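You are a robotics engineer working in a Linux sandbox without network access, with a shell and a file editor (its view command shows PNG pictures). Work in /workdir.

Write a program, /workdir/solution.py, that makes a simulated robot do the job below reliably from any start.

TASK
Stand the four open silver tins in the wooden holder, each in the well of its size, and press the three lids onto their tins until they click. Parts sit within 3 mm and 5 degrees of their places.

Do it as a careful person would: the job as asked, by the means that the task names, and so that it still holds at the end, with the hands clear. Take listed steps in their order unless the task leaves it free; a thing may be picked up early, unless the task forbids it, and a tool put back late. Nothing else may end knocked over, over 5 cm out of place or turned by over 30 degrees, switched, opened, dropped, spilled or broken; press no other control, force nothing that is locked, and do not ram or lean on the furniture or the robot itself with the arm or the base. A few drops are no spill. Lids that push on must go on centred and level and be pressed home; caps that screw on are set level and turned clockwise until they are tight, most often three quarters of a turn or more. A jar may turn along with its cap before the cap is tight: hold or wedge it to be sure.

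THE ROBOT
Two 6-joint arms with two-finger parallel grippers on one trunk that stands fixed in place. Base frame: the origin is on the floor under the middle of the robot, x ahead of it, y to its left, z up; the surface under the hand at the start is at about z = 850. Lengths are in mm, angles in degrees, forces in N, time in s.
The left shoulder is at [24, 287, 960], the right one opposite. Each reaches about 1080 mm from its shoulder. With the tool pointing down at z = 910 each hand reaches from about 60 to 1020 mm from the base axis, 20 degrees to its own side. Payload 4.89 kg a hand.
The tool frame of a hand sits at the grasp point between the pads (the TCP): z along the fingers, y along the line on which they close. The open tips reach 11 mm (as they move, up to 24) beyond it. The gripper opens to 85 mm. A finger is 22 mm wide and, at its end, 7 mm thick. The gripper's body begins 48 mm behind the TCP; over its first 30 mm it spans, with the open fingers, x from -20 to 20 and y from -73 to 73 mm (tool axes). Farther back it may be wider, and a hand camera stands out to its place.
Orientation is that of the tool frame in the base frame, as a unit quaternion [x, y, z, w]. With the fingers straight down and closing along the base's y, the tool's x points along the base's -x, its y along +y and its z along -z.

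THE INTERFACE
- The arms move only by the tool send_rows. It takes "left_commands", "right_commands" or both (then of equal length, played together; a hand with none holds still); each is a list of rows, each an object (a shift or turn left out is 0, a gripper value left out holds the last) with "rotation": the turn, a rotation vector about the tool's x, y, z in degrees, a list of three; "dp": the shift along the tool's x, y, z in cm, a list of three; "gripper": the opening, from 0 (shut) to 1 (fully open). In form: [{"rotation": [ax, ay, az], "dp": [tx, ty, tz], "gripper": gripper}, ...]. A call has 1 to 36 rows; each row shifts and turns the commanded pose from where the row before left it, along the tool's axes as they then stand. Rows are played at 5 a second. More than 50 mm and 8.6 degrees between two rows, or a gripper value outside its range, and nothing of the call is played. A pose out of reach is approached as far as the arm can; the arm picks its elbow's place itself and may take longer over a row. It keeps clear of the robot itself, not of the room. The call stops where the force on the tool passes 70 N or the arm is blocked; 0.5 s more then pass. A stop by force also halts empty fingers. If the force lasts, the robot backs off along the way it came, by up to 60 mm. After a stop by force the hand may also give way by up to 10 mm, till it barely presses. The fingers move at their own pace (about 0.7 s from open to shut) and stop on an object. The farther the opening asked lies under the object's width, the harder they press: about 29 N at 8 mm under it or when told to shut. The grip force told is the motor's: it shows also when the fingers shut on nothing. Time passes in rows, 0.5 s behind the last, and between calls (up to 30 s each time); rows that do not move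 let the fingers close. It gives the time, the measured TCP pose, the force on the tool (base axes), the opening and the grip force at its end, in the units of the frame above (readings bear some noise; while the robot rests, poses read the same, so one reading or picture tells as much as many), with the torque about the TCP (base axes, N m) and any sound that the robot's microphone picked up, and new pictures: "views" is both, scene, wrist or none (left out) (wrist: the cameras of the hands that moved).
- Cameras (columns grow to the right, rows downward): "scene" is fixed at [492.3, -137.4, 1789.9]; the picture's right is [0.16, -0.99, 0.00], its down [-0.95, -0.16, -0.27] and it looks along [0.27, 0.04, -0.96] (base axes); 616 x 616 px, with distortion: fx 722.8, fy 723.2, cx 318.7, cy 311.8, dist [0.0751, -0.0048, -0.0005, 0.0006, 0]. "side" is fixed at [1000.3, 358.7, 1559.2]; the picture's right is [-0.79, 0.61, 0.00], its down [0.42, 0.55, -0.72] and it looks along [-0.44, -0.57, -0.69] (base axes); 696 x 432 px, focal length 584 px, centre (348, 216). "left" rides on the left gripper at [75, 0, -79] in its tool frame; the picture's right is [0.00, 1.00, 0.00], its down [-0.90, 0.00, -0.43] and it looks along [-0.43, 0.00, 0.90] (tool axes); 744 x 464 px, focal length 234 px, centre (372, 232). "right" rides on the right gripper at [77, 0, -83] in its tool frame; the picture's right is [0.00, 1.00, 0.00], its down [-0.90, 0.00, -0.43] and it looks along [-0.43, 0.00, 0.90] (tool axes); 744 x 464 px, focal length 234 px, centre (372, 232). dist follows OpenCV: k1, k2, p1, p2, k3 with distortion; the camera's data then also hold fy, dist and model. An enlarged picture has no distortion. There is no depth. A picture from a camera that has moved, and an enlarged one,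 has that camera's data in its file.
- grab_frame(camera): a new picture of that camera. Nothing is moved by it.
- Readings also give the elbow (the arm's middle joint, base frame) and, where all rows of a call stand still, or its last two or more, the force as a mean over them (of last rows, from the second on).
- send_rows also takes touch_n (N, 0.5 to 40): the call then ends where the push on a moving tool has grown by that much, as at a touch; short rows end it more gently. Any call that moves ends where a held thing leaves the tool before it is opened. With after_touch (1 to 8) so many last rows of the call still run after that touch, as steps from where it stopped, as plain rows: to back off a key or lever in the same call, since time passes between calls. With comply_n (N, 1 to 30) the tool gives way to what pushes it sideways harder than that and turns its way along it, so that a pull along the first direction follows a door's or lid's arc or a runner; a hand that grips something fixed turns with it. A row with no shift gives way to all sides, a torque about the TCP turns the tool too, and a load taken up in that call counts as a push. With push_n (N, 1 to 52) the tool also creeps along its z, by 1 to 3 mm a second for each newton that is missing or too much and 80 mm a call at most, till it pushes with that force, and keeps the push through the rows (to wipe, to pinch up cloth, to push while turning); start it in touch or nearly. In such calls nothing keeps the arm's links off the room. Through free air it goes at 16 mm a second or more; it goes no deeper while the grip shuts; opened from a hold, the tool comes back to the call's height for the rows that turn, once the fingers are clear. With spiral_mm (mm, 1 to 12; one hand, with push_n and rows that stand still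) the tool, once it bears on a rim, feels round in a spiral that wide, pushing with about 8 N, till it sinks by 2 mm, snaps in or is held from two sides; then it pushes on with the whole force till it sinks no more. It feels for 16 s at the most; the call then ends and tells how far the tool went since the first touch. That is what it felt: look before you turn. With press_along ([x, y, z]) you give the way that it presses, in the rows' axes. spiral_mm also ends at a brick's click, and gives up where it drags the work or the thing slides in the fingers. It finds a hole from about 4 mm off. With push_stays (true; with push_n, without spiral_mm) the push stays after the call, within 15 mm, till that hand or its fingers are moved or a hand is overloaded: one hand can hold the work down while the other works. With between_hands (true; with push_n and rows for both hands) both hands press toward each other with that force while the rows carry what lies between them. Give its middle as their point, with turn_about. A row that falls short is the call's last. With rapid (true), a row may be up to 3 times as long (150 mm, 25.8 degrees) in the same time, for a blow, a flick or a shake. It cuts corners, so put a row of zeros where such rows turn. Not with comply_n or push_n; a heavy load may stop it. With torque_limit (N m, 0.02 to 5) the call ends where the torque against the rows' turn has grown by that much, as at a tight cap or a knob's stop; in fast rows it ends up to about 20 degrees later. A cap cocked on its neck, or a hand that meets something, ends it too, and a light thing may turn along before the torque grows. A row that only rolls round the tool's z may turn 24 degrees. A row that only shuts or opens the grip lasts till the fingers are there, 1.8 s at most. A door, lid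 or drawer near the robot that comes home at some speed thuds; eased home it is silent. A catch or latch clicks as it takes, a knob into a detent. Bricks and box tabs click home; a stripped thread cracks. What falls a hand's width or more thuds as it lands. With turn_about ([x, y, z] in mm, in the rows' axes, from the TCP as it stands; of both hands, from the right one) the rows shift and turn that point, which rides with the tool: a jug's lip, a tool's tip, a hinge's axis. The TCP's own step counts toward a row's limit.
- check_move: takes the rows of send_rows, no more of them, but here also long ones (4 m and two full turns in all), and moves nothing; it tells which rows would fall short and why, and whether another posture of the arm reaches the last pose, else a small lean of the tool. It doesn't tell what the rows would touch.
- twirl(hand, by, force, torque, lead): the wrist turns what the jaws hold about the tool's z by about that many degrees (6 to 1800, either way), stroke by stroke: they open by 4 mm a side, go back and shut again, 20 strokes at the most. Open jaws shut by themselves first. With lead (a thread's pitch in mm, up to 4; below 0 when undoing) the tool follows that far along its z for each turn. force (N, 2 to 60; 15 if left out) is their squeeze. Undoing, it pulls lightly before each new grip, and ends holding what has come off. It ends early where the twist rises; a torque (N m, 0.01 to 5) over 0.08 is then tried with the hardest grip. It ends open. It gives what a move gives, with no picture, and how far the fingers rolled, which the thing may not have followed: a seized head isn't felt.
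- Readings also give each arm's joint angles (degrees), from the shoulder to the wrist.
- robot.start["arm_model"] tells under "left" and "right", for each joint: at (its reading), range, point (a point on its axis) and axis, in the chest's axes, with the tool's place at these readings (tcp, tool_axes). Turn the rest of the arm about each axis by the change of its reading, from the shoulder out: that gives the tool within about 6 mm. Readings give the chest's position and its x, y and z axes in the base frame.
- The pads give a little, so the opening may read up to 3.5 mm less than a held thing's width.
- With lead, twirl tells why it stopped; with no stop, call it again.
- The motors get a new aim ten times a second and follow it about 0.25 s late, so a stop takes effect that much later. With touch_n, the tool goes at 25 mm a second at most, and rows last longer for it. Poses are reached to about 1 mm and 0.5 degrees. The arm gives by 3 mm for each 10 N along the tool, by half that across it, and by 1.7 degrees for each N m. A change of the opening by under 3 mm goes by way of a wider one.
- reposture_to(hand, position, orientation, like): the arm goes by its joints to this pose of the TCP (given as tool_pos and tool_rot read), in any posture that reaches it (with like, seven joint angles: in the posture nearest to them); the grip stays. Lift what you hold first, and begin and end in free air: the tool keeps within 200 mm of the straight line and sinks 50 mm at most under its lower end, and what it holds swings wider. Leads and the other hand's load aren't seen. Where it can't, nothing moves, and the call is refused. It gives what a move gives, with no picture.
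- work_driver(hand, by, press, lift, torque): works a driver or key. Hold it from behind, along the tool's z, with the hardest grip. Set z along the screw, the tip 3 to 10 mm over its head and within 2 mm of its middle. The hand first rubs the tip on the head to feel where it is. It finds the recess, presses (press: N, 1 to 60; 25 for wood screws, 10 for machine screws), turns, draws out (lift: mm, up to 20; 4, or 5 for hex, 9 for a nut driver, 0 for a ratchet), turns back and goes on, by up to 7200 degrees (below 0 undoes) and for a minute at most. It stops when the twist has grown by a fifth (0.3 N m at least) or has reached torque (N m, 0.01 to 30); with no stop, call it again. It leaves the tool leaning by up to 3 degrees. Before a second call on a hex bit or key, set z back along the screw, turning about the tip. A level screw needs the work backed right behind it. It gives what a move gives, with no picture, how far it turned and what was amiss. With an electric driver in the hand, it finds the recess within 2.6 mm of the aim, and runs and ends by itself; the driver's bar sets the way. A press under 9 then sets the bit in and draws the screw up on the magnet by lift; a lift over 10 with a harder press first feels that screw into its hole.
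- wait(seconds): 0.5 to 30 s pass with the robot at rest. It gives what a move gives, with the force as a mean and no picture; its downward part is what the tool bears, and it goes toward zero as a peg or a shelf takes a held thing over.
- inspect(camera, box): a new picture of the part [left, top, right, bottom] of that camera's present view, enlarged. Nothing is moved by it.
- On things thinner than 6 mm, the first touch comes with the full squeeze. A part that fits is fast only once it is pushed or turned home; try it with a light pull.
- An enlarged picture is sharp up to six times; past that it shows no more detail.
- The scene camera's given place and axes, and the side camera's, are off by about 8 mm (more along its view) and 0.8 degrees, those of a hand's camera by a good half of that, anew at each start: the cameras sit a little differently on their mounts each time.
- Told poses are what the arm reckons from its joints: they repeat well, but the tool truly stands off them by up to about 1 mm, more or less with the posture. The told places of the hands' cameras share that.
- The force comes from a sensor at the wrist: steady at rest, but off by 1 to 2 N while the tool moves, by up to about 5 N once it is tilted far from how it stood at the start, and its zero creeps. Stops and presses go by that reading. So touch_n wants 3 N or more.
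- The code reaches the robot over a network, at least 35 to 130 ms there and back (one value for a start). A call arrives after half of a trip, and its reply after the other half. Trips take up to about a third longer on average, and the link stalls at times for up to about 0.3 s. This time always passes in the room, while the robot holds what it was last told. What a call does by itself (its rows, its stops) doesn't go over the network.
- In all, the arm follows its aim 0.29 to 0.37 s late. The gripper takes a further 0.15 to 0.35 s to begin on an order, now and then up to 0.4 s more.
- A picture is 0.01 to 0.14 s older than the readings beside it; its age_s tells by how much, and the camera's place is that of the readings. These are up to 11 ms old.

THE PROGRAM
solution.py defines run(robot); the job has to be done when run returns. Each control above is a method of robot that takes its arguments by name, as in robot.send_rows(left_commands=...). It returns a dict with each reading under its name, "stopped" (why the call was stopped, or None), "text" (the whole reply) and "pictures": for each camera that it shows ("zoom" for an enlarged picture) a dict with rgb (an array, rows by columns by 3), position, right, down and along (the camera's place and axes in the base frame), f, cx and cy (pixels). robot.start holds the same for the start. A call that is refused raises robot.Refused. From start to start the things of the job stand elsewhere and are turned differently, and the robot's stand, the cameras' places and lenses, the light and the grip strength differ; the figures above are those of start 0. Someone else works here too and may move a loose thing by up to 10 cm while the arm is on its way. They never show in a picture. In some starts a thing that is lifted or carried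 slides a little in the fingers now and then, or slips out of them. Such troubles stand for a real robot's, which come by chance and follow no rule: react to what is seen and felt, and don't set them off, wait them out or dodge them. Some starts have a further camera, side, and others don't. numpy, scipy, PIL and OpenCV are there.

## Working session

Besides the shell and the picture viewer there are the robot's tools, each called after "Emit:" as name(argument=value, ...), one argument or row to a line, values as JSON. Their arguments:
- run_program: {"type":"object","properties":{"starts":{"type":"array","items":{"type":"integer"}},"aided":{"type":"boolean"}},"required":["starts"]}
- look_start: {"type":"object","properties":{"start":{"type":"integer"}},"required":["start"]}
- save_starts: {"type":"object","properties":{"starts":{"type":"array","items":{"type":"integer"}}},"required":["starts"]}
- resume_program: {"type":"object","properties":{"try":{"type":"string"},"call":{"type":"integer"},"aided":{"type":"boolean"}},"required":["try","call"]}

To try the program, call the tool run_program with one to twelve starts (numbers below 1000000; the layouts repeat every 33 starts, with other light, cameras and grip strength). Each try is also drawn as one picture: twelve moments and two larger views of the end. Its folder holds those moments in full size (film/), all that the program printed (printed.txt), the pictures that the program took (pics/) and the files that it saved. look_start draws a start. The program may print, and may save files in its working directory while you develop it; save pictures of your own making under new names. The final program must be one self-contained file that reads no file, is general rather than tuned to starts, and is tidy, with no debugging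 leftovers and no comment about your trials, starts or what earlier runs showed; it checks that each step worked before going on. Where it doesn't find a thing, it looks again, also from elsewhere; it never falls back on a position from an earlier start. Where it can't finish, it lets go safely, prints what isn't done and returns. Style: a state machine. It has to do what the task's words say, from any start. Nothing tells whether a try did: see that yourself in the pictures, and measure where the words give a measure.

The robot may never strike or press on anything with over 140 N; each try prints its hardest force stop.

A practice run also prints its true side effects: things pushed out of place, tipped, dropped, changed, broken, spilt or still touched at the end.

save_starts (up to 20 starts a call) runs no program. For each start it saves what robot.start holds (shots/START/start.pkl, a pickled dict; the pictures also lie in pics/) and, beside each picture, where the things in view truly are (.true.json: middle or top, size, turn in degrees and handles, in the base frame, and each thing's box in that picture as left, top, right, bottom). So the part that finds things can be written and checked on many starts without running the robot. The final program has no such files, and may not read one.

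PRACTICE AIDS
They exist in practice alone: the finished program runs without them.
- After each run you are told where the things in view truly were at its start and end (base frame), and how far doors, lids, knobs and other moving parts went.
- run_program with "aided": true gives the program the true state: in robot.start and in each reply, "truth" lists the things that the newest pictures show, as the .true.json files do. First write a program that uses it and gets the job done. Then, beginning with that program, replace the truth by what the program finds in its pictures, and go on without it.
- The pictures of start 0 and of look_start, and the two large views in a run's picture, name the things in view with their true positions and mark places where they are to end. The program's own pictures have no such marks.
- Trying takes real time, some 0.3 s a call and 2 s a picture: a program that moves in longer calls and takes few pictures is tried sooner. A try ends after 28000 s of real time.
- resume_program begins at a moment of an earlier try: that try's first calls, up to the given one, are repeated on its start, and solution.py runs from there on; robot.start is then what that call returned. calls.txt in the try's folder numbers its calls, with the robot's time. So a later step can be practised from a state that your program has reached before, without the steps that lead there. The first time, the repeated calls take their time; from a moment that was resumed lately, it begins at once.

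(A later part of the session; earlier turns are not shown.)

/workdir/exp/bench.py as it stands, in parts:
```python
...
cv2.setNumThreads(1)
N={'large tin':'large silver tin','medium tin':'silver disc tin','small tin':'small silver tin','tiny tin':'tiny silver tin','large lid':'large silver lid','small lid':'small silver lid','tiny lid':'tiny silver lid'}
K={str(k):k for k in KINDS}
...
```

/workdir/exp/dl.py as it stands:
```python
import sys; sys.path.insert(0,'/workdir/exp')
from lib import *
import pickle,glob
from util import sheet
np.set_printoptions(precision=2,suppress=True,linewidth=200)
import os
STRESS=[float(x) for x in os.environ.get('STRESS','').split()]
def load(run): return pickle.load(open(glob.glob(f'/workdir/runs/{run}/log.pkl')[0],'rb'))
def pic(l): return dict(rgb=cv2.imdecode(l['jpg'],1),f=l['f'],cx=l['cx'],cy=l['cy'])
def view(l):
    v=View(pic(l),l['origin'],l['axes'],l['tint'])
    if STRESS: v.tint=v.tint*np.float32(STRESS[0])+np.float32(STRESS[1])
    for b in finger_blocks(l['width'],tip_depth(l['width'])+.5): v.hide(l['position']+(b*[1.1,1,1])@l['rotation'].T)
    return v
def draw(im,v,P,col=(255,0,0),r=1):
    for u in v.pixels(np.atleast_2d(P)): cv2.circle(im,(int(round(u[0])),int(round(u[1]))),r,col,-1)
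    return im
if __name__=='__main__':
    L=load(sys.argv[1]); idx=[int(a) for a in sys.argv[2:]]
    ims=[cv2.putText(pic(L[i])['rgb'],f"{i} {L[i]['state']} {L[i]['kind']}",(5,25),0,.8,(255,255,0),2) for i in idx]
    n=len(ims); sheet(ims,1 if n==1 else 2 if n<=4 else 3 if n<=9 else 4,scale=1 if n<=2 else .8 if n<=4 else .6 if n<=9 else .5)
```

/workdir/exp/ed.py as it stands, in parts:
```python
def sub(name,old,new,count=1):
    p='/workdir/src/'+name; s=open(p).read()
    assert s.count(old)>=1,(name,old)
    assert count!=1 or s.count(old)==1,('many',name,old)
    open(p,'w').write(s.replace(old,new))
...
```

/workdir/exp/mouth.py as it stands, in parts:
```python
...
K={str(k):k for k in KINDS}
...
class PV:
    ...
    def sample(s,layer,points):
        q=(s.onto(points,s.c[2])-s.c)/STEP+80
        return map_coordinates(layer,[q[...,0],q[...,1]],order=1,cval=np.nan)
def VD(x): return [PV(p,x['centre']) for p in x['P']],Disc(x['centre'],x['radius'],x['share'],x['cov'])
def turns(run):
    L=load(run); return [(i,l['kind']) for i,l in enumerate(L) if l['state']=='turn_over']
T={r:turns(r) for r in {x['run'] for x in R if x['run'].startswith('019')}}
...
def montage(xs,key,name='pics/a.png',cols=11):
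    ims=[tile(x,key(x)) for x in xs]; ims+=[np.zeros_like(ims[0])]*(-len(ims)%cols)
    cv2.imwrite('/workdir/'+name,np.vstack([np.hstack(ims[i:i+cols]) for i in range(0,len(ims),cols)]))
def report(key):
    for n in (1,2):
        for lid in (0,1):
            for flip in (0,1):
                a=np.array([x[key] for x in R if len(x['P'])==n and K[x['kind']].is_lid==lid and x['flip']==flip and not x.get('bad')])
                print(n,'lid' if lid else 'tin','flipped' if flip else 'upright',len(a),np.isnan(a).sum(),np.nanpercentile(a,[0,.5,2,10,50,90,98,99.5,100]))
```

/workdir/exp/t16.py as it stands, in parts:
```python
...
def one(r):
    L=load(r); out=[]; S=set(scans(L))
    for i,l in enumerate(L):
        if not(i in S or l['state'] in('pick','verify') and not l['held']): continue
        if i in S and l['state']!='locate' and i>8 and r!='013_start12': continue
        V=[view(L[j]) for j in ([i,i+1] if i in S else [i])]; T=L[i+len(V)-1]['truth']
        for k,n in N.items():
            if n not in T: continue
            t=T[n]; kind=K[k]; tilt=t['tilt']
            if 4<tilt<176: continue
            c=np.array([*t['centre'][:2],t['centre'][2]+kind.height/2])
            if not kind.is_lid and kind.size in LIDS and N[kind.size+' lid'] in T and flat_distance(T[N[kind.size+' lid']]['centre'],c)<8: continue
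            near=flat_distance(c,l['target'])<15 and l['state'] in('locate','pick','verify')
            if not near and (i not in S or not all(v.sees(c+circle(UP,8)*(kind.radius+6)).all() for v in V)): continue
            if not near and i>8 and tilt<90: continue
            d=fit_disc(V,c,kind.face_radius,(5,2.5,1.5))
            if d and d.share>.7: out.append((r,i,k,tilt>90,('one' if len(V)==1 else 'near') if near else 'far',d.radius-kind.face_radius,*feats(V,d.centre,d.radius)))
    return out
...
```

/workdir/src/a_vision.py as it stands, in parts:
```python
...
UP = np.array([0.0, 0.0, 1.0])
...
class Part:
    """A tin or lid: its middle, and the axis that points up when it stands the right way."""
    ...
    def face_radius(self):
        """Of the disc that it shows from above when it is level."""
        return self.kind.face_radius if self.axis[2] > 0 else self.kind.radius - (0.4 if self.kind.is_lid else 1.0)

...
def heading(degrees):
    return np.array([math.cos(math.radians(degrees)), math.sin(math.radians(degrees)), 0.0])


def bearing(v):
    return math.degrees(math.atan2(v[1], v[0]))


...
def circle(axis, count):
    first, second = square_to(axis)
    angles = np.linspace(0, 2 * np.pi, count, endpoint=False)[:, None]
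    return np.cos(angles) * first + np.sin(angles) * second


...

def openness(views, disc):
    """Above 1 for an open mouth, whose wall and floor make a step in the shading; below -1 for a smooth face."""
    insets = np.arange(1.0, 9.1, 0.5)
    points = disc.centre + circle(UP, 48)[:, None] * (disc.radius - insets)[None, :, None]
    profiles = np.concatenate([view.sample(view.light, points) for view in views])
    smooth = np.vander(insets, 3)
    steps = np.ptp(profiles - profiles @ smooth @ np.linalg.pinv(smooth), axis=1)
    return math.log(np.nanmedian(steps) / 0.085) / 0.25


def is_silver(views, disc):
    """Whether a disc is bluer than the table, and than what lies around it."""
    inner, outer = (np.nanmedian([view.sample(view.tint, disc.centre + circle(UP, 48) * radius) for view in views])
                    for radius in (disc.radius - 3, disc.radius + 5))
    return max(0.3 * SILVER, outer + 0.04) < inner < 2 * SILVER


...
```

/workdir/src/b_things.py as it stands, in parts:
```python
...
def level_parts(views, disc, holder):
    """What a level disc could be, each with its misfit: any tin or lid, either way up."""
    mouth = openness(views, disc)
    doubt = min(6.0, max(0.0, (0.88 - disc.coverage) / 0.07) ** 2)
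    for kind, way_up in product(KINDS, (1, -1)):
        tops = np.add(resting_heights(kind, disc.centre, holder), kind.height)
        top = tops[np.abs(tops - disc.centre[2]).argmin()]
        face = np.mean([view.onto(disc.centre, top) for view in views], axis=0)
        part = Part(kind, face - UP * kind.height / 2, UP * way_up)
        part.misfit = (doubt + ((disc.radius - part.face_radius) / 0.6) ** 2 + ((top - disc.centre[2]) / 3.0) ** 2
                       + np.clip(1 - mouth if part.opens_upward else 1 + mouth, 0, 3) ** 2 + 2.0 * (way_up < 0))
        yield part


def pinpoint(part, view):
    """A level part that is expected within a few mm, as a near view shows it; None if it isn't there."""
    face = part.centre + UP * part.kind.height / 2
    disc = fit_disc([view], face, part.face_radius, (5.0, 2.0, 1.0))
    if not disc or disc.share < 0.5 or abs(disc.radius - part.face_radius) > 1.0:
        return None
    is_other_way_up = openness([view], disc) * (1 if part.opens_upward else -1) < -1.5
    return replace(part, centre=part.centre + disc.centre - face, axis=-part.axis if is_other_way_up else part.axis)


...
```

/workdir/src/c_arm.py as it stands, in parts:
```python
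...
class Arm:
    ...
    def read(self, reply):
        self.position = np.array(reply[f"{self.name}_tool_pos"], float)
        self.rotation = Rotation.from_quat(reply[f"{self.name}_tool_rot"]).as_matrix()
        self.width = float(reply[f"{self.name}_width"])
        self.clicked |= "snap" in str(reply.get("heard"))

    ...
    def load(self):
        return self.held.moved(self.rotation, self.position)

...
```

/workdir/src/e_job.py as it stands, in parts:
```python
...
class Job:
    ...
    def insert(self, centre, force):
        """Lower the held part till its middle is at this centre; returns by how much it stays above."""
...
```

View /workdir/pics/a.png

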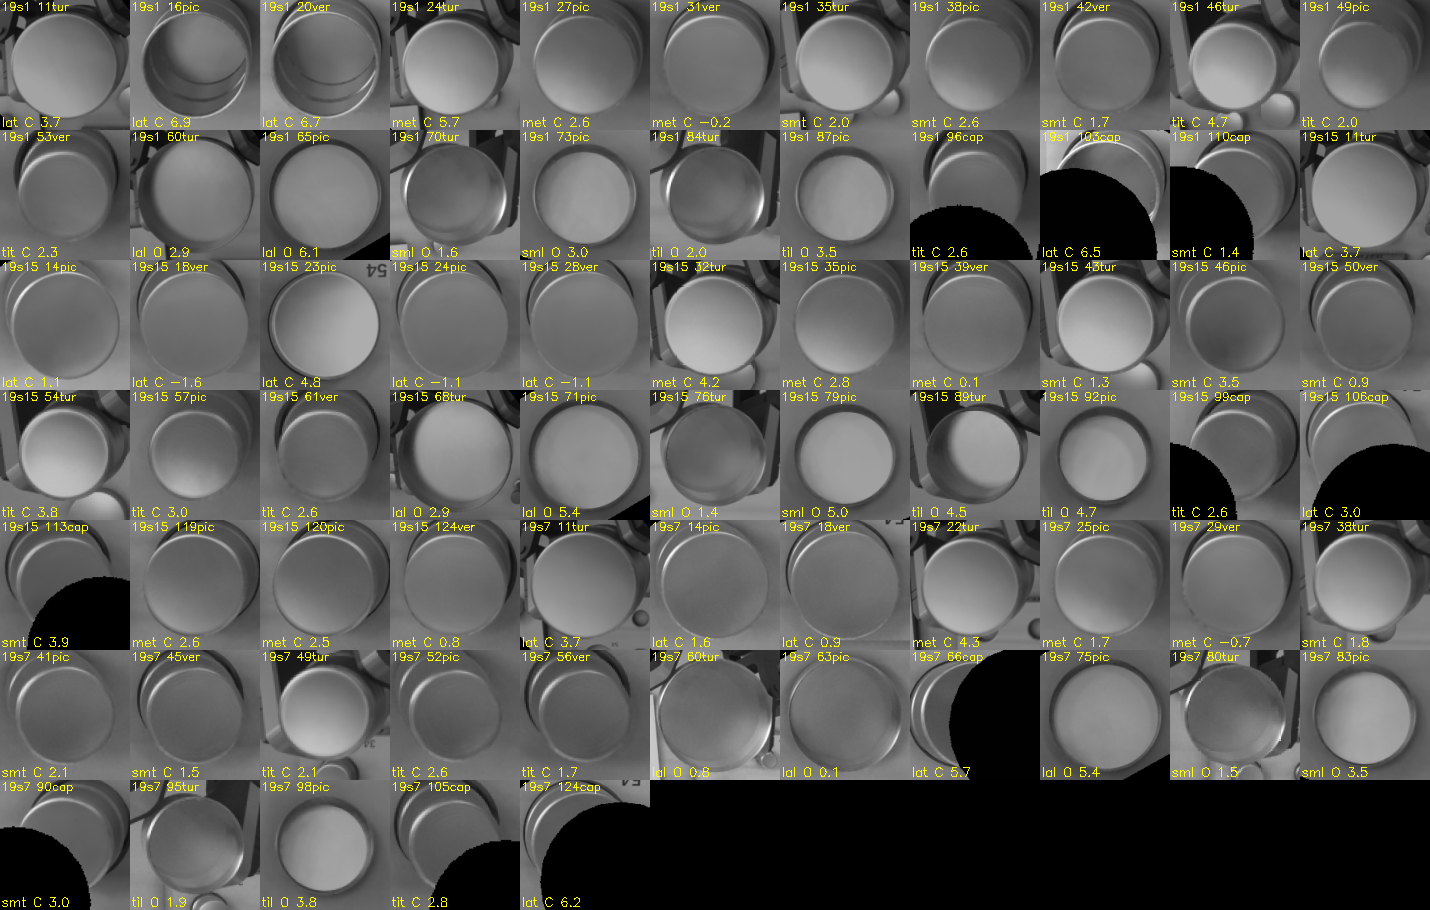

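```bash
cd /workdir && cat >> exp/mouth.py <<'E'
for x in R:
    if x['run']=='019_start1' and x['kind']=='large tin' and x['i']>11: x['flip']=False; x['open']=True
E
cat > exp/t31.py <<'E'
from mouth import *
ins=np.arange(0.5,14.1,.5)
for x in R:
    V,d=VD(x); P=d.centre+circle(UP,48)[:,None]*(d.radius-ins)[None,:,None]
    x['prof']=np.concatenate([v.sample(v.light,P) for v in V]); x['tprof']=np.concatenate([v.sample(v.tint,P) for v in V])
    x['mmpx']=x['P'][0]['mmpx']; x['n']=len(V); x['origins']=[p['origin'] for p in x['P']]
pickle.dump([{k:v for k,v in x.items() if k!='P'} for x in R],open('/tmp/prof.pkl','wb'))
E
python3 exp/t31.py; cat > exp/t32.py <<'E'
import pickle,numpy as np,warnings,itertools; warnings.filterwarnings('ignore')
np.set_printoptions(precision=2,suppress=True,linewidth=200)
R=pickle.load(open('/tmp/prof.pkl','rb')); ins=np.arange(0.5,14.1,.5)
R=[x for x in R if x['state']!='cap']
def meas(x,a,b,deg,pc):
    m=(ins>=a)&(ins<=b); S=np.vander(ins[m],deg+1); p=x['prof'][:,m]
    return np.log(np.nanpercentile(np.ptp(p-p@S@np.linalg.pinv(S),axis=1),pc))
for lid in (0,1):
    X=[x for x in R if ('lid' in x['kind'])==lid]; o=np.array([x['open'] for x in X]); n=np.array([x['n'] for x in X]); near=np.array([x['n']==1 or (x['state']=='locate' and x['mmpx']<.6) for x in X]); res=[]
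    print('lid',lid,len(X),o.sum(),near.sum(),(near&o).sum())
    for a,b,deg,pc in itertools.product((1,1.5,2,2.5,3,3.5,4),(7,9,12),(1,2,3),(50,70,85)):
        v=np.array([meas(x,a,b,deg,pc) for x in X]); row=[]
        for sel in (n==1,n==2):
            O,C=v[sel&o],v[sel&~o]
            row+=[np.nanpercentile(O,2 if not lid else 8),np.nanpercentile(C,96)]
        res.append((min(row[0],row[2])-max(row[1],row[3]),a,b,deg,pc,np.array(row)))
    for r in sorted(res,key=lambda r:-r[0])[:8]: print('%.2f'%r[0],r[1:])
    print(); 
    for r in sorted(res,key=lambda r:-(r[5][0]-r[5][1]))[:4]: print('%.2f'%r[0],r[1:])
E
time python3 exp/t32.py
```

```text
lid 0 1370 1273 746 693
0.62 (4, 12, 1, 70, array([-1.75, -3.04, -2.42, -3.27]))
0.44 (3, 12, 1, 50, array([-2.23, -2.96, -2.52, -3.21]))
0.43 (3.5, 12, 1, 50, array([-2.31, -3.17, -2.73, -3.43]))
0.39 (4, 12, 1, 85, array([-1.37, -2.37, -1.98, -2.89]))
0.31 (3.5, 12, 1, 85, array([-1.31, -2.12, -1.81, -2.18]))
0.29 (4, 12, 2, 85, array([-1.53, -2.83, -2.53, -3.18]))
0.28 (4, 12, 2, 70, array([-1.96, -3.37, -3.09, -3.81]))
0.28 (4, 12, 1, 50, array([-2.51, -3.28, -3.  , -3.53]))

-0.06 (4, 12, 3, 70, array([-2.16, -3.58, -3.64, -4.03]))
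0.28 (4, 12, 2, 70, array([-1.96, -3.37, -3.09, -3.81]))
-0.05 (4, 12, 3, 85, array([-1.65, -3.04, -3.09, -3.73]))
0.29 (4, 12, 2, 85, array([-1.53, -2.83, -2.53, -3.18]))
lid 1 1265 32 495 29
0.29 (2, 9, 2, 70, array([-2.6 , -3.05, -2.74, -3.03]))
0.29 (2.5, 7, 1, 70, array([-2.78, -3.07, -2.66, -3.21]))
0.27 (2, 7, 2, 70, array([-2.87, -3.36, -3.09, -3.38]))
0.19 (2, 12, 2, 70, array([-2.49, -2.71, -2.39, -2.68]))
0.15 (1.5, 9, 3, 70, array([-2.8 , -3.2 , -2.98, -3.13]))
0.12 (2, 12, 3, 70, array([-2.67, -3.  , -2.87, -3.25]))
0.08 (1.5, 12, 3, 70, array([-2.58, -2.87, -2.63, -2.71]))
0.07 (2.5, 7, 2, 70, array([-3.23, -3.49, -3.42, -4.01]))

-0.18 (1, 9, 2, 50, array([-2.28, -3.07, -2.42, -2.25]))
-0.00 (1, 7, 3, 50, array([-2.7 , -3.48, -3.43, -3.43]))
-0.26 (1, 7, 1, 50, array([-2.13, -2.88, -2.15, -1.89]))
-0.29 (1, 12, 3, 50, array([-2.36, -3.09, -2.75, -2.46]))
real	1m23.455s
user	1m12.741s
sys	0m0.161s
```

```bash
cd /workdir && cat > exp/t33.py <<'E'
from mouth import *
R[:]=[x for x in R if x['state']!='cap']
VDs=[VD(x) for x in R]
def meas(V,d,kind,wall,floor,half,deg,arc):
    out=[]
    for v in V:
        away=bearing(d.centre-v.origin); dirs=np.array([heading(away+a) for a in np.linspace(-arc,arc,15)])
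        off=np.linspace(-half,half,11); P=d.centre-UP*(kind.height-floor)+dirs[:,None]*(kind.radius-wall+off)[None,:,None]
        out.append(v.sample(v.light,P))
    p=np.vstack(out); S=np.vander(off,deg+1)
    return np.log(np.nanmedian(np.ptp(p-p@S@np.linalg.pinv(S),axis=1)))
for lid in (0,1):
    I=[i for i,x in enumerate(R) if ('lid' in x['kind'])==lid and (x['flip'] or i%3==0)]; X=[R[i] for i in I]; o=np.array([x['open'] for x in X]); n=np.array([len(x['P']) for x in X]); res=[]
    for par in product((1.,2.,3.),(1.,),(2,3,4),(0,1,2),(40,70)):
        v=np.array([meas(*VDs[i],K[R[i]['kind']],*par) for i in I]); row=[]
        for sel in (n==1,n==2):
            O,C=v[sel&o],v[sel&~o]
            row+=[np.nanpercentile(O,2 if not lid else 8),np.nanpercentile(C,96)]
        res.append((min(row[0],row[2])-max(row[1],row[3]),par,np.array(row)))
    for r in sorted(res,key=lambda r:-r[0])[:8]: print('%.2f'%r[0],r[1:])
    print(); 
    for r in sorted(res,key=lambda r:-(r[2][0]-r[2][1]))[:4]: print('%.2f'%r[0],r[1:])
    print('----')
E
time python3 exp/t33.py
```

```text
0.38 ((2.0, 1.0, 2, 1, 70), array([-2.48, -3.87, -3.42, -3.8 ]))
0.37 ((1.0, 1.0, 3, 2, 40), array([-2.38, -3.95, -3.32, -3.69]))
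0.36 ((1.0, 1.0, 2, 1, 70), array([-2.33, -3.82, -3.46, -3.86]))
0.29 ((2.0, 1.0, 3, 1, 70), array([-2.29, -3.58, -2.77, -3.07]))
0.27 ((1.0, 1.0, 2, 1, 40), array([-2.19, -3.93, -3.43, -3.7 ]))
0.25 ((1.0, 1.0, 2, 0, 70), array([-1.93, -2.19, -1.82, -2.31]))
0.24 ((1.0, 1.0, 4, 2, 40), array([-2.19, -3.77, -2.69, -2.94]))
0.22 ((1.0, 1.0, 3, 1, 70), array([-2.1 , -3.49, -2.75, -2.97]))

0.27 ((1.0, 1.0, 2, 1, 40), array([-2.19, -3.93, -3.43, -3.7 ]))
0.03 ((2.0, 1.0, 3, 2, 40), array([-2.31, -3.97, -3.57, -3.59]))
-0.28 ((1.0, 1.0, 2, 2, 70), array([-2.47, -4.09, -4.36, -4.73]))
-0.77 ((3.0, 1.0, 4, 2, 40), array([-2.3 , -3.88, -3.24, -2.47]))
----
-0.01 ((3.0, 1.0, 2, 1, 70), array([-3.39, -3.5 , -3.51, -3.84]))
-0.28 ((3.0, 1.0, 2, 1, 40), array([-3.78, -3.49, -3.71, -3.98]))
-0.42 ((3.0, 1.0, 2, 2, 70), array([-3.85, -3.72, -4.14, -4.44]))
-0.62 ((3.0, 1.0, 2, 2, 40), array([-4.19, -3.62, -4.24, -4.66]))
-0.77 ((3.0, 1.0, 3, 1, 70), array([-2.76, -1.99, -2.69, -2.75]))
-0.85 ((1.0, 1.0, 4, 0, 70), array([-1.82, -0.96, -1.3 , -1.01]))
-0.92 ((1.0, 1.0, 4, 2, 70), array([-2.44, -1.52, -2.27, -2.  ]))
-0.95 ((2.0, 1.0, 2, 1, 70), array([-3.07, -2.12, -2.99, -3.  ]))

-0.01 ((3.0, 1.0, 2, 1, 70), array([-3.39, -3.5 , -3.51, -3.84]))
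-0.42 ((3.0, 1.0, 2, 2, 70), array([-3.85, -3.72, -4.14, -4.44]))
-0.28 ((3.0, 1.0, 2, 1, 40), array([-3.78, -3.49, -3.71, -3.98]))
-0.62 ((3.0, 1.0, 2, 2, 40), array([-4.19, -3.62, -4.24, -4.66]))
----
real	0m20.521s
user	0m15.433s
sys	0m1.954s
```

```bash
cd /workdir && cat > exp/t34.py <<'E'
from mouth import *
def new(V,d,lid):
    ins=np.linspace(2.5,7,10) if lid else np.linspace(4,12,17)
    P=d.centre+circle(UP,48)[:,None]*(d.radius-ins)[None,:,None]
    p=np.concatenate([v.sample(v.light,P) for v in V]); S=np.vander(ins,2)
    return math.log(np.nanpercentile(np.ptp(p-p@S@np.linalg.pinv(S),axis=1),70))
for x in R: x['new']=new(*VD(x),K[x['kind']].is_lid)
report('new')
xs=[]
for lid in (0,1):
    for o in (True,False):
        X=sorted([x for x in R if K[x['kind']].is_lid==lid and x['open']==o and np.isfinite(x['new'])],key=lambda x:x['new']*(1 if o else -1))
        xs+=X[:33 if (lid and not o) else 11 if lid else 22]
montage(xs,lambda x:'%.1f %d'%(x['new'],len(x['P'])))
E
python3 exp/t34.py
```

```text
1 tin upright 581 3 [-3.57 -3.29 -2.96 -2.38 -1.29 -0.82 -0.63 -0.54 -0.47]
1 tin flipped 49 0 [-4.33 -4.29 -4.18 -3.84 -3.52 -3.06 -2.86 -2.38 -2.22]
1 lid upright 341 0 [-4.55 -4.47 -4.41 -4.19 -3.78 -3.31 -1.72 -1.66 -1.61]
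1 lid flipped 19 0 [-2.81 -2.81 -2.8  -2.78 -2.1  -1.14 -1.02 -0.98 -0.96]
2 tin upright 840 4 [-3.99 -3.01 -2.42 -2.15 -1.57 -1.1  -0.89 -0.68 -0.53]
2 tin flipped 57 0 [-4.58 -4.56 -4.51 -4.26 -3.78 -3.44 -3.18 -2.48 -2.21]
2 lid upright 892 0 [-4.97 -4.87 -4.77 -4.5  -4.05 -3.59 -2.51 -1.23 -0.88]
2 lid flipped 13 0 [-2.76 -2.75 -2.74 -2.65 -2.33 -1.89 -1.79 -1.77 -1.76]
```

View /workdir/pics/a.png

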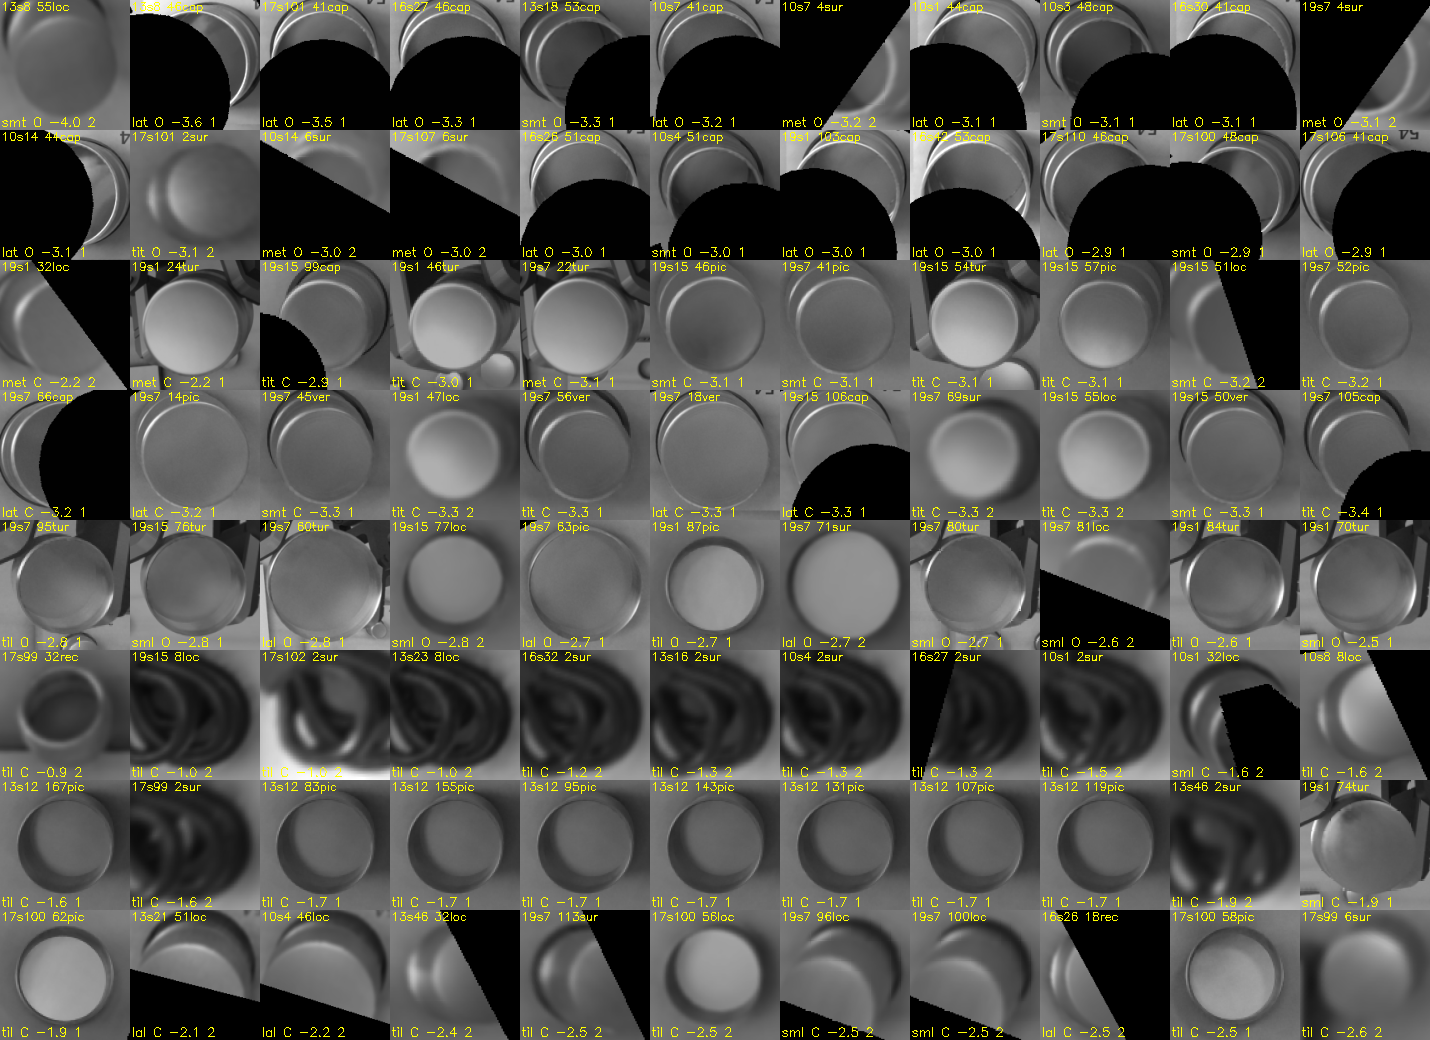

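```bash
cd /workdir && cat > exp/t34.py <<'E'
from mouth import *
def new(V,d,lid):
    ins=np.linspace(2.5,7,10) if lid else np.linspace(4,12,17)
    P=d.centre+circle(UP,48)[:,None]*(d.radius-ins)[None,:,None]
    p=np.concatenate([v.sample(v.light,P) for v in V]); S=np.vander(ins,2)
    s=np.ptp(p-p@S@np.linalg.pinv(S),axis=1)
    return math.log(np.nanpercentile(s,70)),np.isnan(s).mean()
for x in R:
    x['new'],x['nan']=new(*VD(x),K[x['kind']].is_lid); x['bad']=x['nan']>.1 or x['state']=='turn_over' or x['cov']<.75
    if x['kind']=='tiny lid' and x['new']>-2.9 and x['run'] in('013_start12','017_start100') and x['i']>40: x['flip']=x['open']=True
report('new')
xs=[]
for lid in (0,1):
    for o in (True,False):
        for n in (1,2):
            X=sorted([x for x in R if K[x['kind']].is_lid==lid and x['open']==o and len(x['P'])==n and not x['bad']],key=lambda x:x['new']*(1 if o else -1))
            xs+=X[:11]
montage(xs,lambda x:'%.1f %d'%(x['new'],len(x['P'])))
E
python3 exp/t34.py
```

```text
1 tin upright 427 0 [-2.07 -1.89 -1.75 -1.62 -1.23 -0.81 -0.62 -0.54 -0.47]
1 tin flipped 28 0 [-4.06 -4.02 -3.9  -3.73 -3.54 -3.16 -3.06 -3.06 -3.06]
1 lid upright 325 0 [-4.55 -4.47 -4.43 -4.2  -3.79 -3.37 -3.18 -2.99 -2.91]
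1 lid flipped 20 0 [-2.72 -2.72 -2.71 -2.56 -1.69 -1.15 -1.03 -0.98 -0.96]
2 tin upright 675 0 [-3.99 -2.43 -2.28 -2.09 -1.51 -1.08 -0.9  -0.78 -0.66]
2 tin flipped 46 0 [-4.58 -4.57 -4.53 -4.32 -3.79 -3.52 -3.33 -3.27 -3.25]
2 lid upright 772 0 [-4.97 -4.88 -4.78 -4.52 -4.08 -3.68 -3.28 -3.01 -0.88]
2 lid flipped 14 0 [-2.76 -2.76 -2.75 -2.71 -2.36 -1.89 -1.79 -1.77 -1.76]
```

View /workdir/pics/a.png

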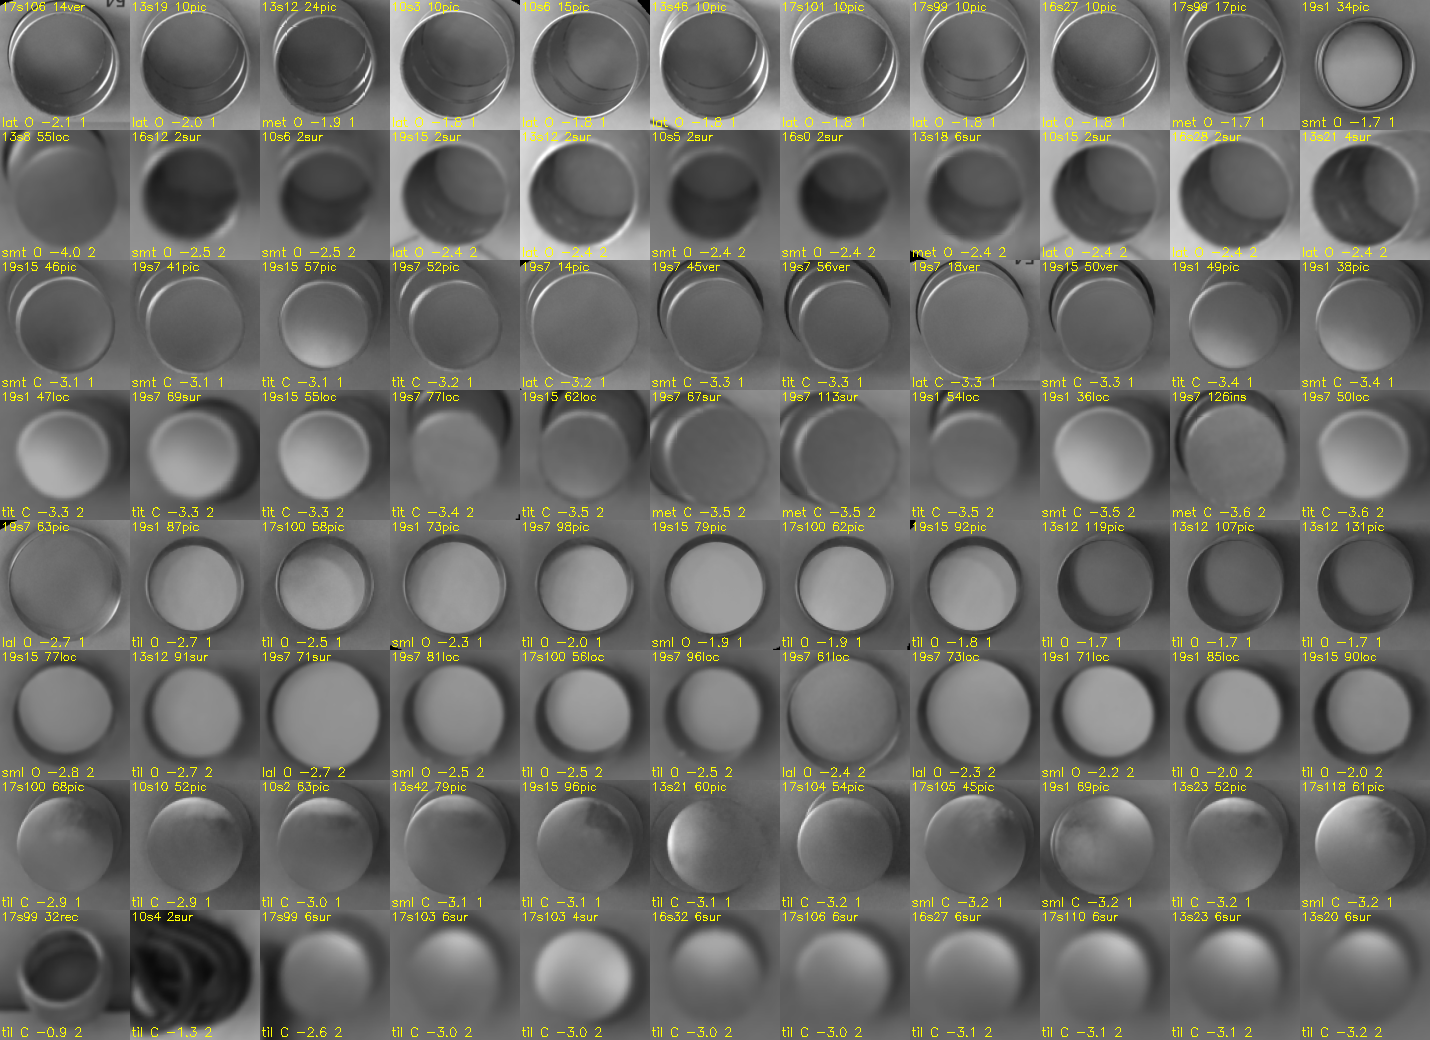

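```bash
cd /workdir && cat > exp/t35.py <<'E'
import pickle,numpy as np,warnings,itertools; warnings.filterwarnings('ignore')
np.set_printoptions(precision=2,suppress=True,linewidth=200)
R=pickle.load(open('/tmp/prof.pkl','rb')); ins=np.arange(0.5,14.1,.5)
def meas(x,a,b,deg,pc):
    m=(ins>=a)&(ins<=b); S=np.vander(ins[m],deg+1); p=x['prof'][:,m]
    return np.log(np.nanpercentile(np.ptp(p-p@S@np.linalg.pinv(S),axis=1),pc))
R=[x for x in R if x['state'] not in('cap','turn_over') and np.isnan(x['prof']).any(1).mean()<.1 and x['cov']>.75]
for x in R:
    if x['kind']=='tiny lid' and meas(x,2.5,7,1,70)>-2.9 and x['run'] in('013_start12','017_start100') and x['i']>40: x['flip']=x['open']=True
R=[x for x in R if (x['run'],x['i'],x['kind']) not in [('017_start99',32,'tiny lid'),('010_start4',2,'tiny lid'),('013_start8',55,'small tin')]]
for k in sorted({x['kind'] for x in R}):
    print(k,[(f,n,len(a),round(np.mean(a),2),round(np.std(a),2)) for f in(0,1) for n in(1,2) for a in [[float(x['radius']) for x in R if x['kind']==k and x['flip']==f and x['n']==n]] if a].__repr__().replace('np.float64',''))
X=[x for x in R if 'lid' in x['kind']]; o=np.array([x['open'] for x in X]); n=np.array([x['n'] for x in X]); res=[]
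for a,b,deg,pc in itertools.product((1,1.5,2,2.5),(5,6,7,9),(1,2),(50,60,70,80)):
    v=np.array([meas(x,a,b,deg,pc) for x in X]); row=[]
    for sel in (n==1,n==2):
        O,C=v[sel&o],v[sel&~o]
        row+=[np.min(O),np.nanpercentile(C,99.5 if sel is None else 99)]
    res.append((min(row[0],row[2])-max(row[1],row[3]),a,b,deg,pc,np.array(row)))
for r in sorted(res,key=lambda r:-r[0])[:8]: print('%.2f'%r[0],r[1:])
print()
for r in sorted(res,key=lambda r:-(r[5][0]-r[5][1]))[:8]: print('%.2f'%r[0],r[1:])
for par in ((4,12,1,70),(2,6,1,70),(2,7,1,70)):
    for lid in (0,1):
        for f in (0,1):
            print(par,'lid' if lid else 'tin',f,np.percentile([meas(x,*par) for x in R if ('lid' in x['kind'])==lid and x['flip']==f],[0,1,10,50,90,99,100]))
E
time python3 exp/t35.py
```

```text
large lid [(0, 1, 115, (27.19), (0.13)), (0, 2, 180, (27.44), (0.19)), (1, 1, 4, (27.91), (0.12)), (1, 2, 6, (28.02), (0.21))]
large tin [(0, 1, 112, (26.31), (0.17)), (0, 2, 138, (26.5), (0.23)), (1, 1, 7, (26.42), (0.07)), (1, 2, 11, (26.46), (0.17))]
medium tin [(0, 1, 113, (19.65), (0.17)), (0, 2, 184, (19.95), (0.18)), (1, 1, 9, (19.69), (0.05)), (1, 2, 13, (19.97), (0.19))]
small lid [(0, 1, 107, (17.04), (0.07)), (0, 2, 259, (17.23), (0.19)), (1, 1, 3, (17.66), (0.04)), (1, 2, 3, (17.7), (0.08))]
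small tin [(0, 1, 100, (16.14), (0.16)), (0, 2, 174, (16.26), (0.2)), (1, 1, 6, (16.16), (0.07)), (1, 2, 9, (16.23), (0.16))]
tiny lid [(0, 1, 103, (13.74), (0.05)), (0, 2, 316, (13.96), (0.2)), (1, 1, 13, (14.53), (0.13)), (1, 2, 5, (14.28), (0.16))]
tiny tin [(0, 1, 101, (12.85), (0.13)), (0, 2, 158, (13.03), (0.17)), (1, 1, 6, (12.87), (0.08)), (1, 2, 11, (12.97), (0.22))]
0.48 (2.5, 6, 1, 70, array([-2.83, -3.36, -2.86, -3.33]))
0.34 (2.5, 7, 1, 70, array([-2.72, -3.1 , -2.76, -3.17]))
0.32 (2.5, 5, 1, 80, array([-2.96, -3.28, -2.81, -3.29]))
0.31 (2.5, 5, 1, 70, array([-3.2 , -3.56, -3.25, -3.62]))
0.27 (2, 7, 2, 70, array([-2.96, -3.37, -3.1 , -3.37]))
0.20 (2, 7, 2, 60, array([-3.22, -3.54, -3.34, -3.63]))
0.19 (2, 9, 2, 70, array([-2.76, -3.07, -2.73, -2.96]))
0.16 (2, 9, 2, 60, array([-2.92, -3.31, -3.15, -3.34]))

-0.34 (1, 6, 2, 60, array([-2.42, -3.15, -2.91, -2.58]))
-0.39 (1, 6, 2, 50, array([-2.66, -3.33, -3.08, -2.69]))
-0.34 (1, 7, 2, 60, array([-2.33, -3.  , -2.68, -2.34]))
-0.43 (1, 6, 1, 50, array([-2.36, -3.  , -2.27, -1.93]))
-0.32 (1, 7, 2, 50, array([-2.55, -3.19, -2.82, -2.49]))
-0.34 (1, 9, 2, 50, array([-2.46, -3.09, -2.58, -2.25]))
-0.41 (1, 6, 2, 70, array([-2.3 , -2.92, -2.83, -2.42]))
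-0.45 (1, 5, 1, 50, array([-2.48, -3.1 , -2.53, -2.09]))
(4, 12, 1, 70) tin 0 [-2.48 -2.29 -1.96 -1.37 -0.96 -0.65 -0.47]
(4, 12, 1, 70) tin 1 [-4.58 -4.54 -4.2  -3.69 -3.26 -3.06 -3.06]
(4, 12, 1, 70) lid 0 [-4.57 -4.39 -4.07 -3.53 -3.07 -2.73 -2.23]
(4, 12, 1, 70) lid 1 [-3.55 -3.49 -3.16 -2.69 -1.37 -1.32 -1.31]
(2, 6, 1, 70) tin 0 [-3.25 -2.1  -1.78 -1.39 -0.96 -0.63 -0.4 ]
(2, 6, 1, 70) tin 1 [-3.84 -3.79 -3.45 -2.98 -2.29 -1.96 -1.93]
(2, 6, 1, 70) lid 0 [-4.77 -4.52 -4.26 -3.85 -3.26 -2.67 -2.23]
(2, 6, 1, 70) lid 1 [-2.66 -2.64 -2.42 -1.9  -1.12 -0.85 -0.84]
(2, 7, 1, 70) tin 0 [-2.99 -1.92 -1.6  -1.25 -0.8  -0.48 -0.32]
(2, 7, 1, 70) tin 1 [-3.83 -3.77 -3.39 -2.88 -2.12 -1.84 -1.79]
(2, 7, 1, 70) lid 0 [-4.52 -4.36 -4.08 -3.66 -3.08 -2.53 -2.1 ]
(2, 7, 1, 70) lid 1 [-2.59 -2.52 -2.25 -1.62 -1.03 -0.75 -0.74]
real	0m23.002s
user	0m21.264s
sys	0m0.097s
```

```bash
cd /workdir && cat exp/ed.py && cat > /tmp/e1.py <<'E'
import sys; sys.path.insert(0,'exp')
from ed import *
A,B='src/a_vision.py','src/b_things.py'
f=A if 'def openness' in open(A).read() else B
s=open(f).read(); i=s.index('def openness'); j=s.index('def is_silver')
s=s[:i]+'''def openness(views, disc, kind):
    """Above 1 for an open mouth, whose wall and floor make a step in the shading; below -1 for a smooth face.
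    The step is sought inside the rounded edge, and as far in as the depth of this kind of part can put it."""
    insets, least_step = (np.linspace(2.5, 6, 8), 0.047) if kind.is_lid else (np.linspace(4, 12, 17), 0.064)
    points = disc.centre + circle(UP, 48)[:, None] * (disc.radius - insets)[None, :, None]
    profiles = np.concatenate([view.sample(view.light, points) for view in views])
    smooth = np.vander(insets, 2)
    steps = np.ptp(profiles - profiles @ smooth @ np.linalg.pinv(smooth), axis=1)
    in_sight = np.isfinite(steps)
    if in_sight.mean() < 0.7:
        return 0.0
    return math.log(np.percentile(steps[in_sight], 70) / least_step + 1e-6) / 0.18


'''+s[j:]
open(f,'w').write(s)
sub(A,"return self.kind.face_radius if self.axis[2] > 0 else self.kind.radius - (0.4 if self.kind.is_lid else 1.0)",
 "return self.kind.face_radius + (0.6 if self.kind.is_lid and self.opens_upward else 0.0)")
sub(B,"    mouth = openness(views, disc)\n","")
sub(B,"        part = Part(kind, face - UP * kind.height / 2, UP * way_up)\n","        part, mouth = Part(kind, face - UP * kind.height / 2, UP * way_up), openness(views, disc, kind)\n")
sub(B,"openness([view], disc) * (1 if part.opens_upward else -1) < -1.5","openness([view], disc, part.kind) * (1 if part.opens_upward else -1) < -0.8")
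E
python3 /tmp/e1.py && grep -n "openness" src/*.py
```

```text
def sub(name,old,new,count=1):
    p='/workdir/src/'+name; s=open(p).read()
    assert s.count(old)>=1,(name,old)
    assert count!=1 or s.count(old)==1,('many',name,old)
    open(p,'w').write(s.replace(old,new))
def between(name,start,end,new):
    p='/workdir/src/'+name; s=open(p).read()
    i=s.index(start); j=s.index(end,i+1) if end else len(s)
    open(p,'w').write(s[:i]+new+s[j:])Traceback (most recent call last):
  File "/tmp/e1.py", line 22, in <module>
    sub(A,"return self.kind.face_radius if self.axis[2] > 0 else self.kind.radius - (0.4 if self.kind.is_lid else 1.0)",
    ~~~^^^^^^^^^^^^^^^^^^^^^^^^^^^^^^^^^^^^^^^^^^^^^^^^^^^^^^^^^^^^^^^^^^^^^^^^^^^^^^^^^^^^^^^^^^^^^^^^^^^^^^^^^^^^^^^^^
     "return self.kind.face_radius + (0.6 if self.kind.is_lid and self.opens_upward else 0.0)")
     ^^^^^^^^^^^^^^^^^^^^^^^^^^^^^^^^^^^^^^^^^^^^^^^^^^^^^^^^^^^^^^^^^^^^^^^^^^^^^^^^^^^^^^^^^^
  File "/workdir/exp/ed.py", line 2, in sub
    p='/workdir/src/'+name; s=open(p).read()
                              ~~~~^^^
FileNotFoundError: [Errno 2] No such file or directory: '/workdir/src/src/a_vision.py'
```

```bash
cd /workdir && cat > /tmp/e1.py <<'E'
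import sys; sys.path.insert(0,'exp')
from ed import *
A,B='a_vision.py','b_things.py'
sub(A,"return self.kind.face_radius if self.axis[2] > 0 else self.kind.radius - (0.4 if self.kind.is_lid else 1.0)",
 "return self.kind.face_radius + (0.6 if self.kind.is_lid and self.opens_upward else 0.0)")
sub(B,"    mouth = openness(views, disc)\n","")
sub(B,"        part = Part(kind, face - UP * kind.height / 2, UP * way_up)\n","        part, mouth = Part(kind, face - UP * kind.height / 2, UP * way_up), openness(views, disc, kind)\n")
sub(B,"openness([view], disc) * (1 if part.opens_upward else -1) < -1.5","openness([view], disc, part.kind) * (1 if part.opens_upward else -1) < -0.8")
E
python3 /tmp/e1.py && grep -n "openness" src/*.py && cat > exp/t36.py <<'E'
from mouth import *
H=None; bad=[]
for x in R:
    V,d=VD(x); k=K[x['kind']]; x['new']=openness(V,d,k); x['bad']=x['state'] in('turn_over','cap') or x['cov']<.75
    if x['kind']=='tiny lid' and x['new']>0.5 and x['run'] in('013_start12','017_start100') and x['i']>40: x['flip']=x['open']=True
report('new')
print('wrong single',[(x['run'],x['i'],x['state'],x['kind'],round(x['new'],1)) for x in R if len(x['P'])==1 and x['new']*(1 if x['open'] else -1)<.5 and x['new']!=0])
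print('zero',Counter((x['state'],len(x['P'])) for x in R if x['new']==0))
E
python3 exp/t36.py; time python3 exp/bench.py '010_*' '013_*'
```

```text
src/a_vision.py:340:def openness(views, disc, kind):
src/b_things.py:24:        part, mouth = Part(kind, face - UP * kind.height / 2, UP * way_up), openness(views, disc, kind)
src/b_things.py:36:    is_other_way_up = openness([view], disc, part.kind) * (1 if part.opens_upward else -1) < -0.8
1 tin upright 427 0 [ 3.78  4.76  5.56  6.28  8.44 10.77 11.8  12.28 12.66]
1 tin flipped 28 0 [-7.31 -7.09 -6.41 -5.46 -4.37 -2.26 -1.7  -1.7  -1.7 ]
1 lid upright 325 0 [-10.25  -9.45  -8.79  -7.61  -5.09  -2.82  -1.76  -1.38  -0.35]
1 lid flipped 20 0 [ 1.26  1.3   1.42  1.88  5.64  9.34 10.36 10.76 10.89]
2 tin upright 699 0 [-6.89  0.73  2.47  3.66  6.82  9.23 10.23 10.94 11.59]
2 tin flipped 51 0 [-10.16 -10.1   -9.89  -8.66  -5.82  -4.22  -3.25  -2.91  -2.8 ]
2 lid upright 793 0 [-12.21 -11.97 -11.04  -9.72  -7.31  -4.72  -2.27  -0.77   9.16]
2 lid flipped 14 0 [1.12 1.14 1.18 1.35 2.49 5.37 6.23 6.44 6.52]
wrong single [('019_start1', 24, 'turn_over', 'medium tin', 3.0), ('019_start1', 74, 'turn_over', 'small lid', 6.4), ('019_start7', 60, 'turn_over', 'large lid', 0.4), ('019_start7', 95, 'turn_over', 'tiny lid', 0.0), ('010_start2', 63, 'pick', 'tiny lid', -0.3)]
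zero Counter({('cap', 1): 131, ('locate', 2): 60, ('survey', 2): 49, ('recover', 2): 7})
others/scan 3.2422360248447206
all Counter({'ok': 860, 'odd': 9, 'false': 4, 'none': 3, 'wrong': 2}) near Counter({'ok': 185, 'odd': 1})
013_start12 {'odd': 5} of 39 [(32, 'small tin', 'odd')]
013_start42 {'odd': 1, 'wrong': 2, 'none': 3} of 35 []
large tin dr,dz,share,misfit [-0.09 -0.39  0.94  0.42] [0.14 1.26 0.06 0.94]
medium tin dr,dz,share,misfit [-0.05 -0.35  0.93  0.61] [0.16 1.37 0.07 0.96]
small tin dr,dz,share,misfit [-0.18 -0.87  0.88  1.35] [0.31 1.25 0.09 2.27]
tiny tin dr,dz,share,misfit [-0.09 -0.72  0.96  0.32] [0.15 1.25 0.05 0.55]
large lid dr,dz,share,misfit [ 0.04 -1.3   0.97  0.52] [0.19 1.38 0.04 0.67]
small lid dr,dz,share,misfit [ 0.   -0.99  0.97  0.4 ] [0.18 1.32 0.04 0.55]
tiny lid dr,dz,share,misfit [ 0.02 -0.86  0.98  0.39] [0.18 1.37 0.04 0.54]
('010_start1', 2, '[ 950. -400.  854.]', 'false') [ 0.    0.    0.    0.74 11.04] ('tiny lid', 180.0)
('010_start4', 2, '[ 950. -398.  856.]', 'false') [ 0.    0.    0.    0.75 10.26] ('tiny lid', 180.0)
('013_start16', 2, '[ 949. -349.  857.]', 'false') [0.   0.   0.   0.71 9.48] ('tiny lid', 180.0)
('013_start23', 8, '[ 901. -400.  856.]', 'false') [ 0.    0.    0.    0.7  11.81] ('tiny lid', 180.0)
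('013_start42', 8, 'small tin', 'wrong') [253.48  -1.93  -0.24   0.72  10.33] ('tiny tin', 0.0)
('013_start42', 37, 'small tin', 'wrong') [262.53  -1.83  -0.71   0.7   12.  ] ('tiny tin', 0.0)
real	5m15.714s
user	8m44.451s
sys	0m5.536s
```

```bash
cd /workdir && cat > exp/t37.py <<'E'
from mouth import *
for x in R:
    V,d=VD(x)
    a=np.concatenate([v.sample(v.light,d.centre+circle(UP,48)[:,None]*(d.radius-np.array([1,3,5,7]))[None,:,None]).ravel() for v in V])
    x['lt']=np.nanpercentile(a,75)
X=sorted([x for x in R if len(x['P'])==2],key=lambda x:x['lt'])
print([round(float(x['lt']),2) for x in X[:44]])
montage(X[:44],lambda x:'%.2f'%x['lt'])
E
python3 exp/t37.py
```

```text
[3.46, 3.55, 3.56, 3.58, 3.62, 3.67, 3.71, 3.75, 3.78, 3.81, 3.86, 4.27, 4.28, 4.29, 4.29, 4.31, 4.32, 4.32, 4.33, 4.34, 4.35, 4.35, 4.36, 4.37, 4.38, 4.38, 4.38, 4.38, 4.38, 4.39, 4.39, 4.39, 4.39, 4.39, 4.39, 4.4, 4.4, 4.4, 4.41, 4.41, 4.41, 4.42, 4.42, 4.42]
```

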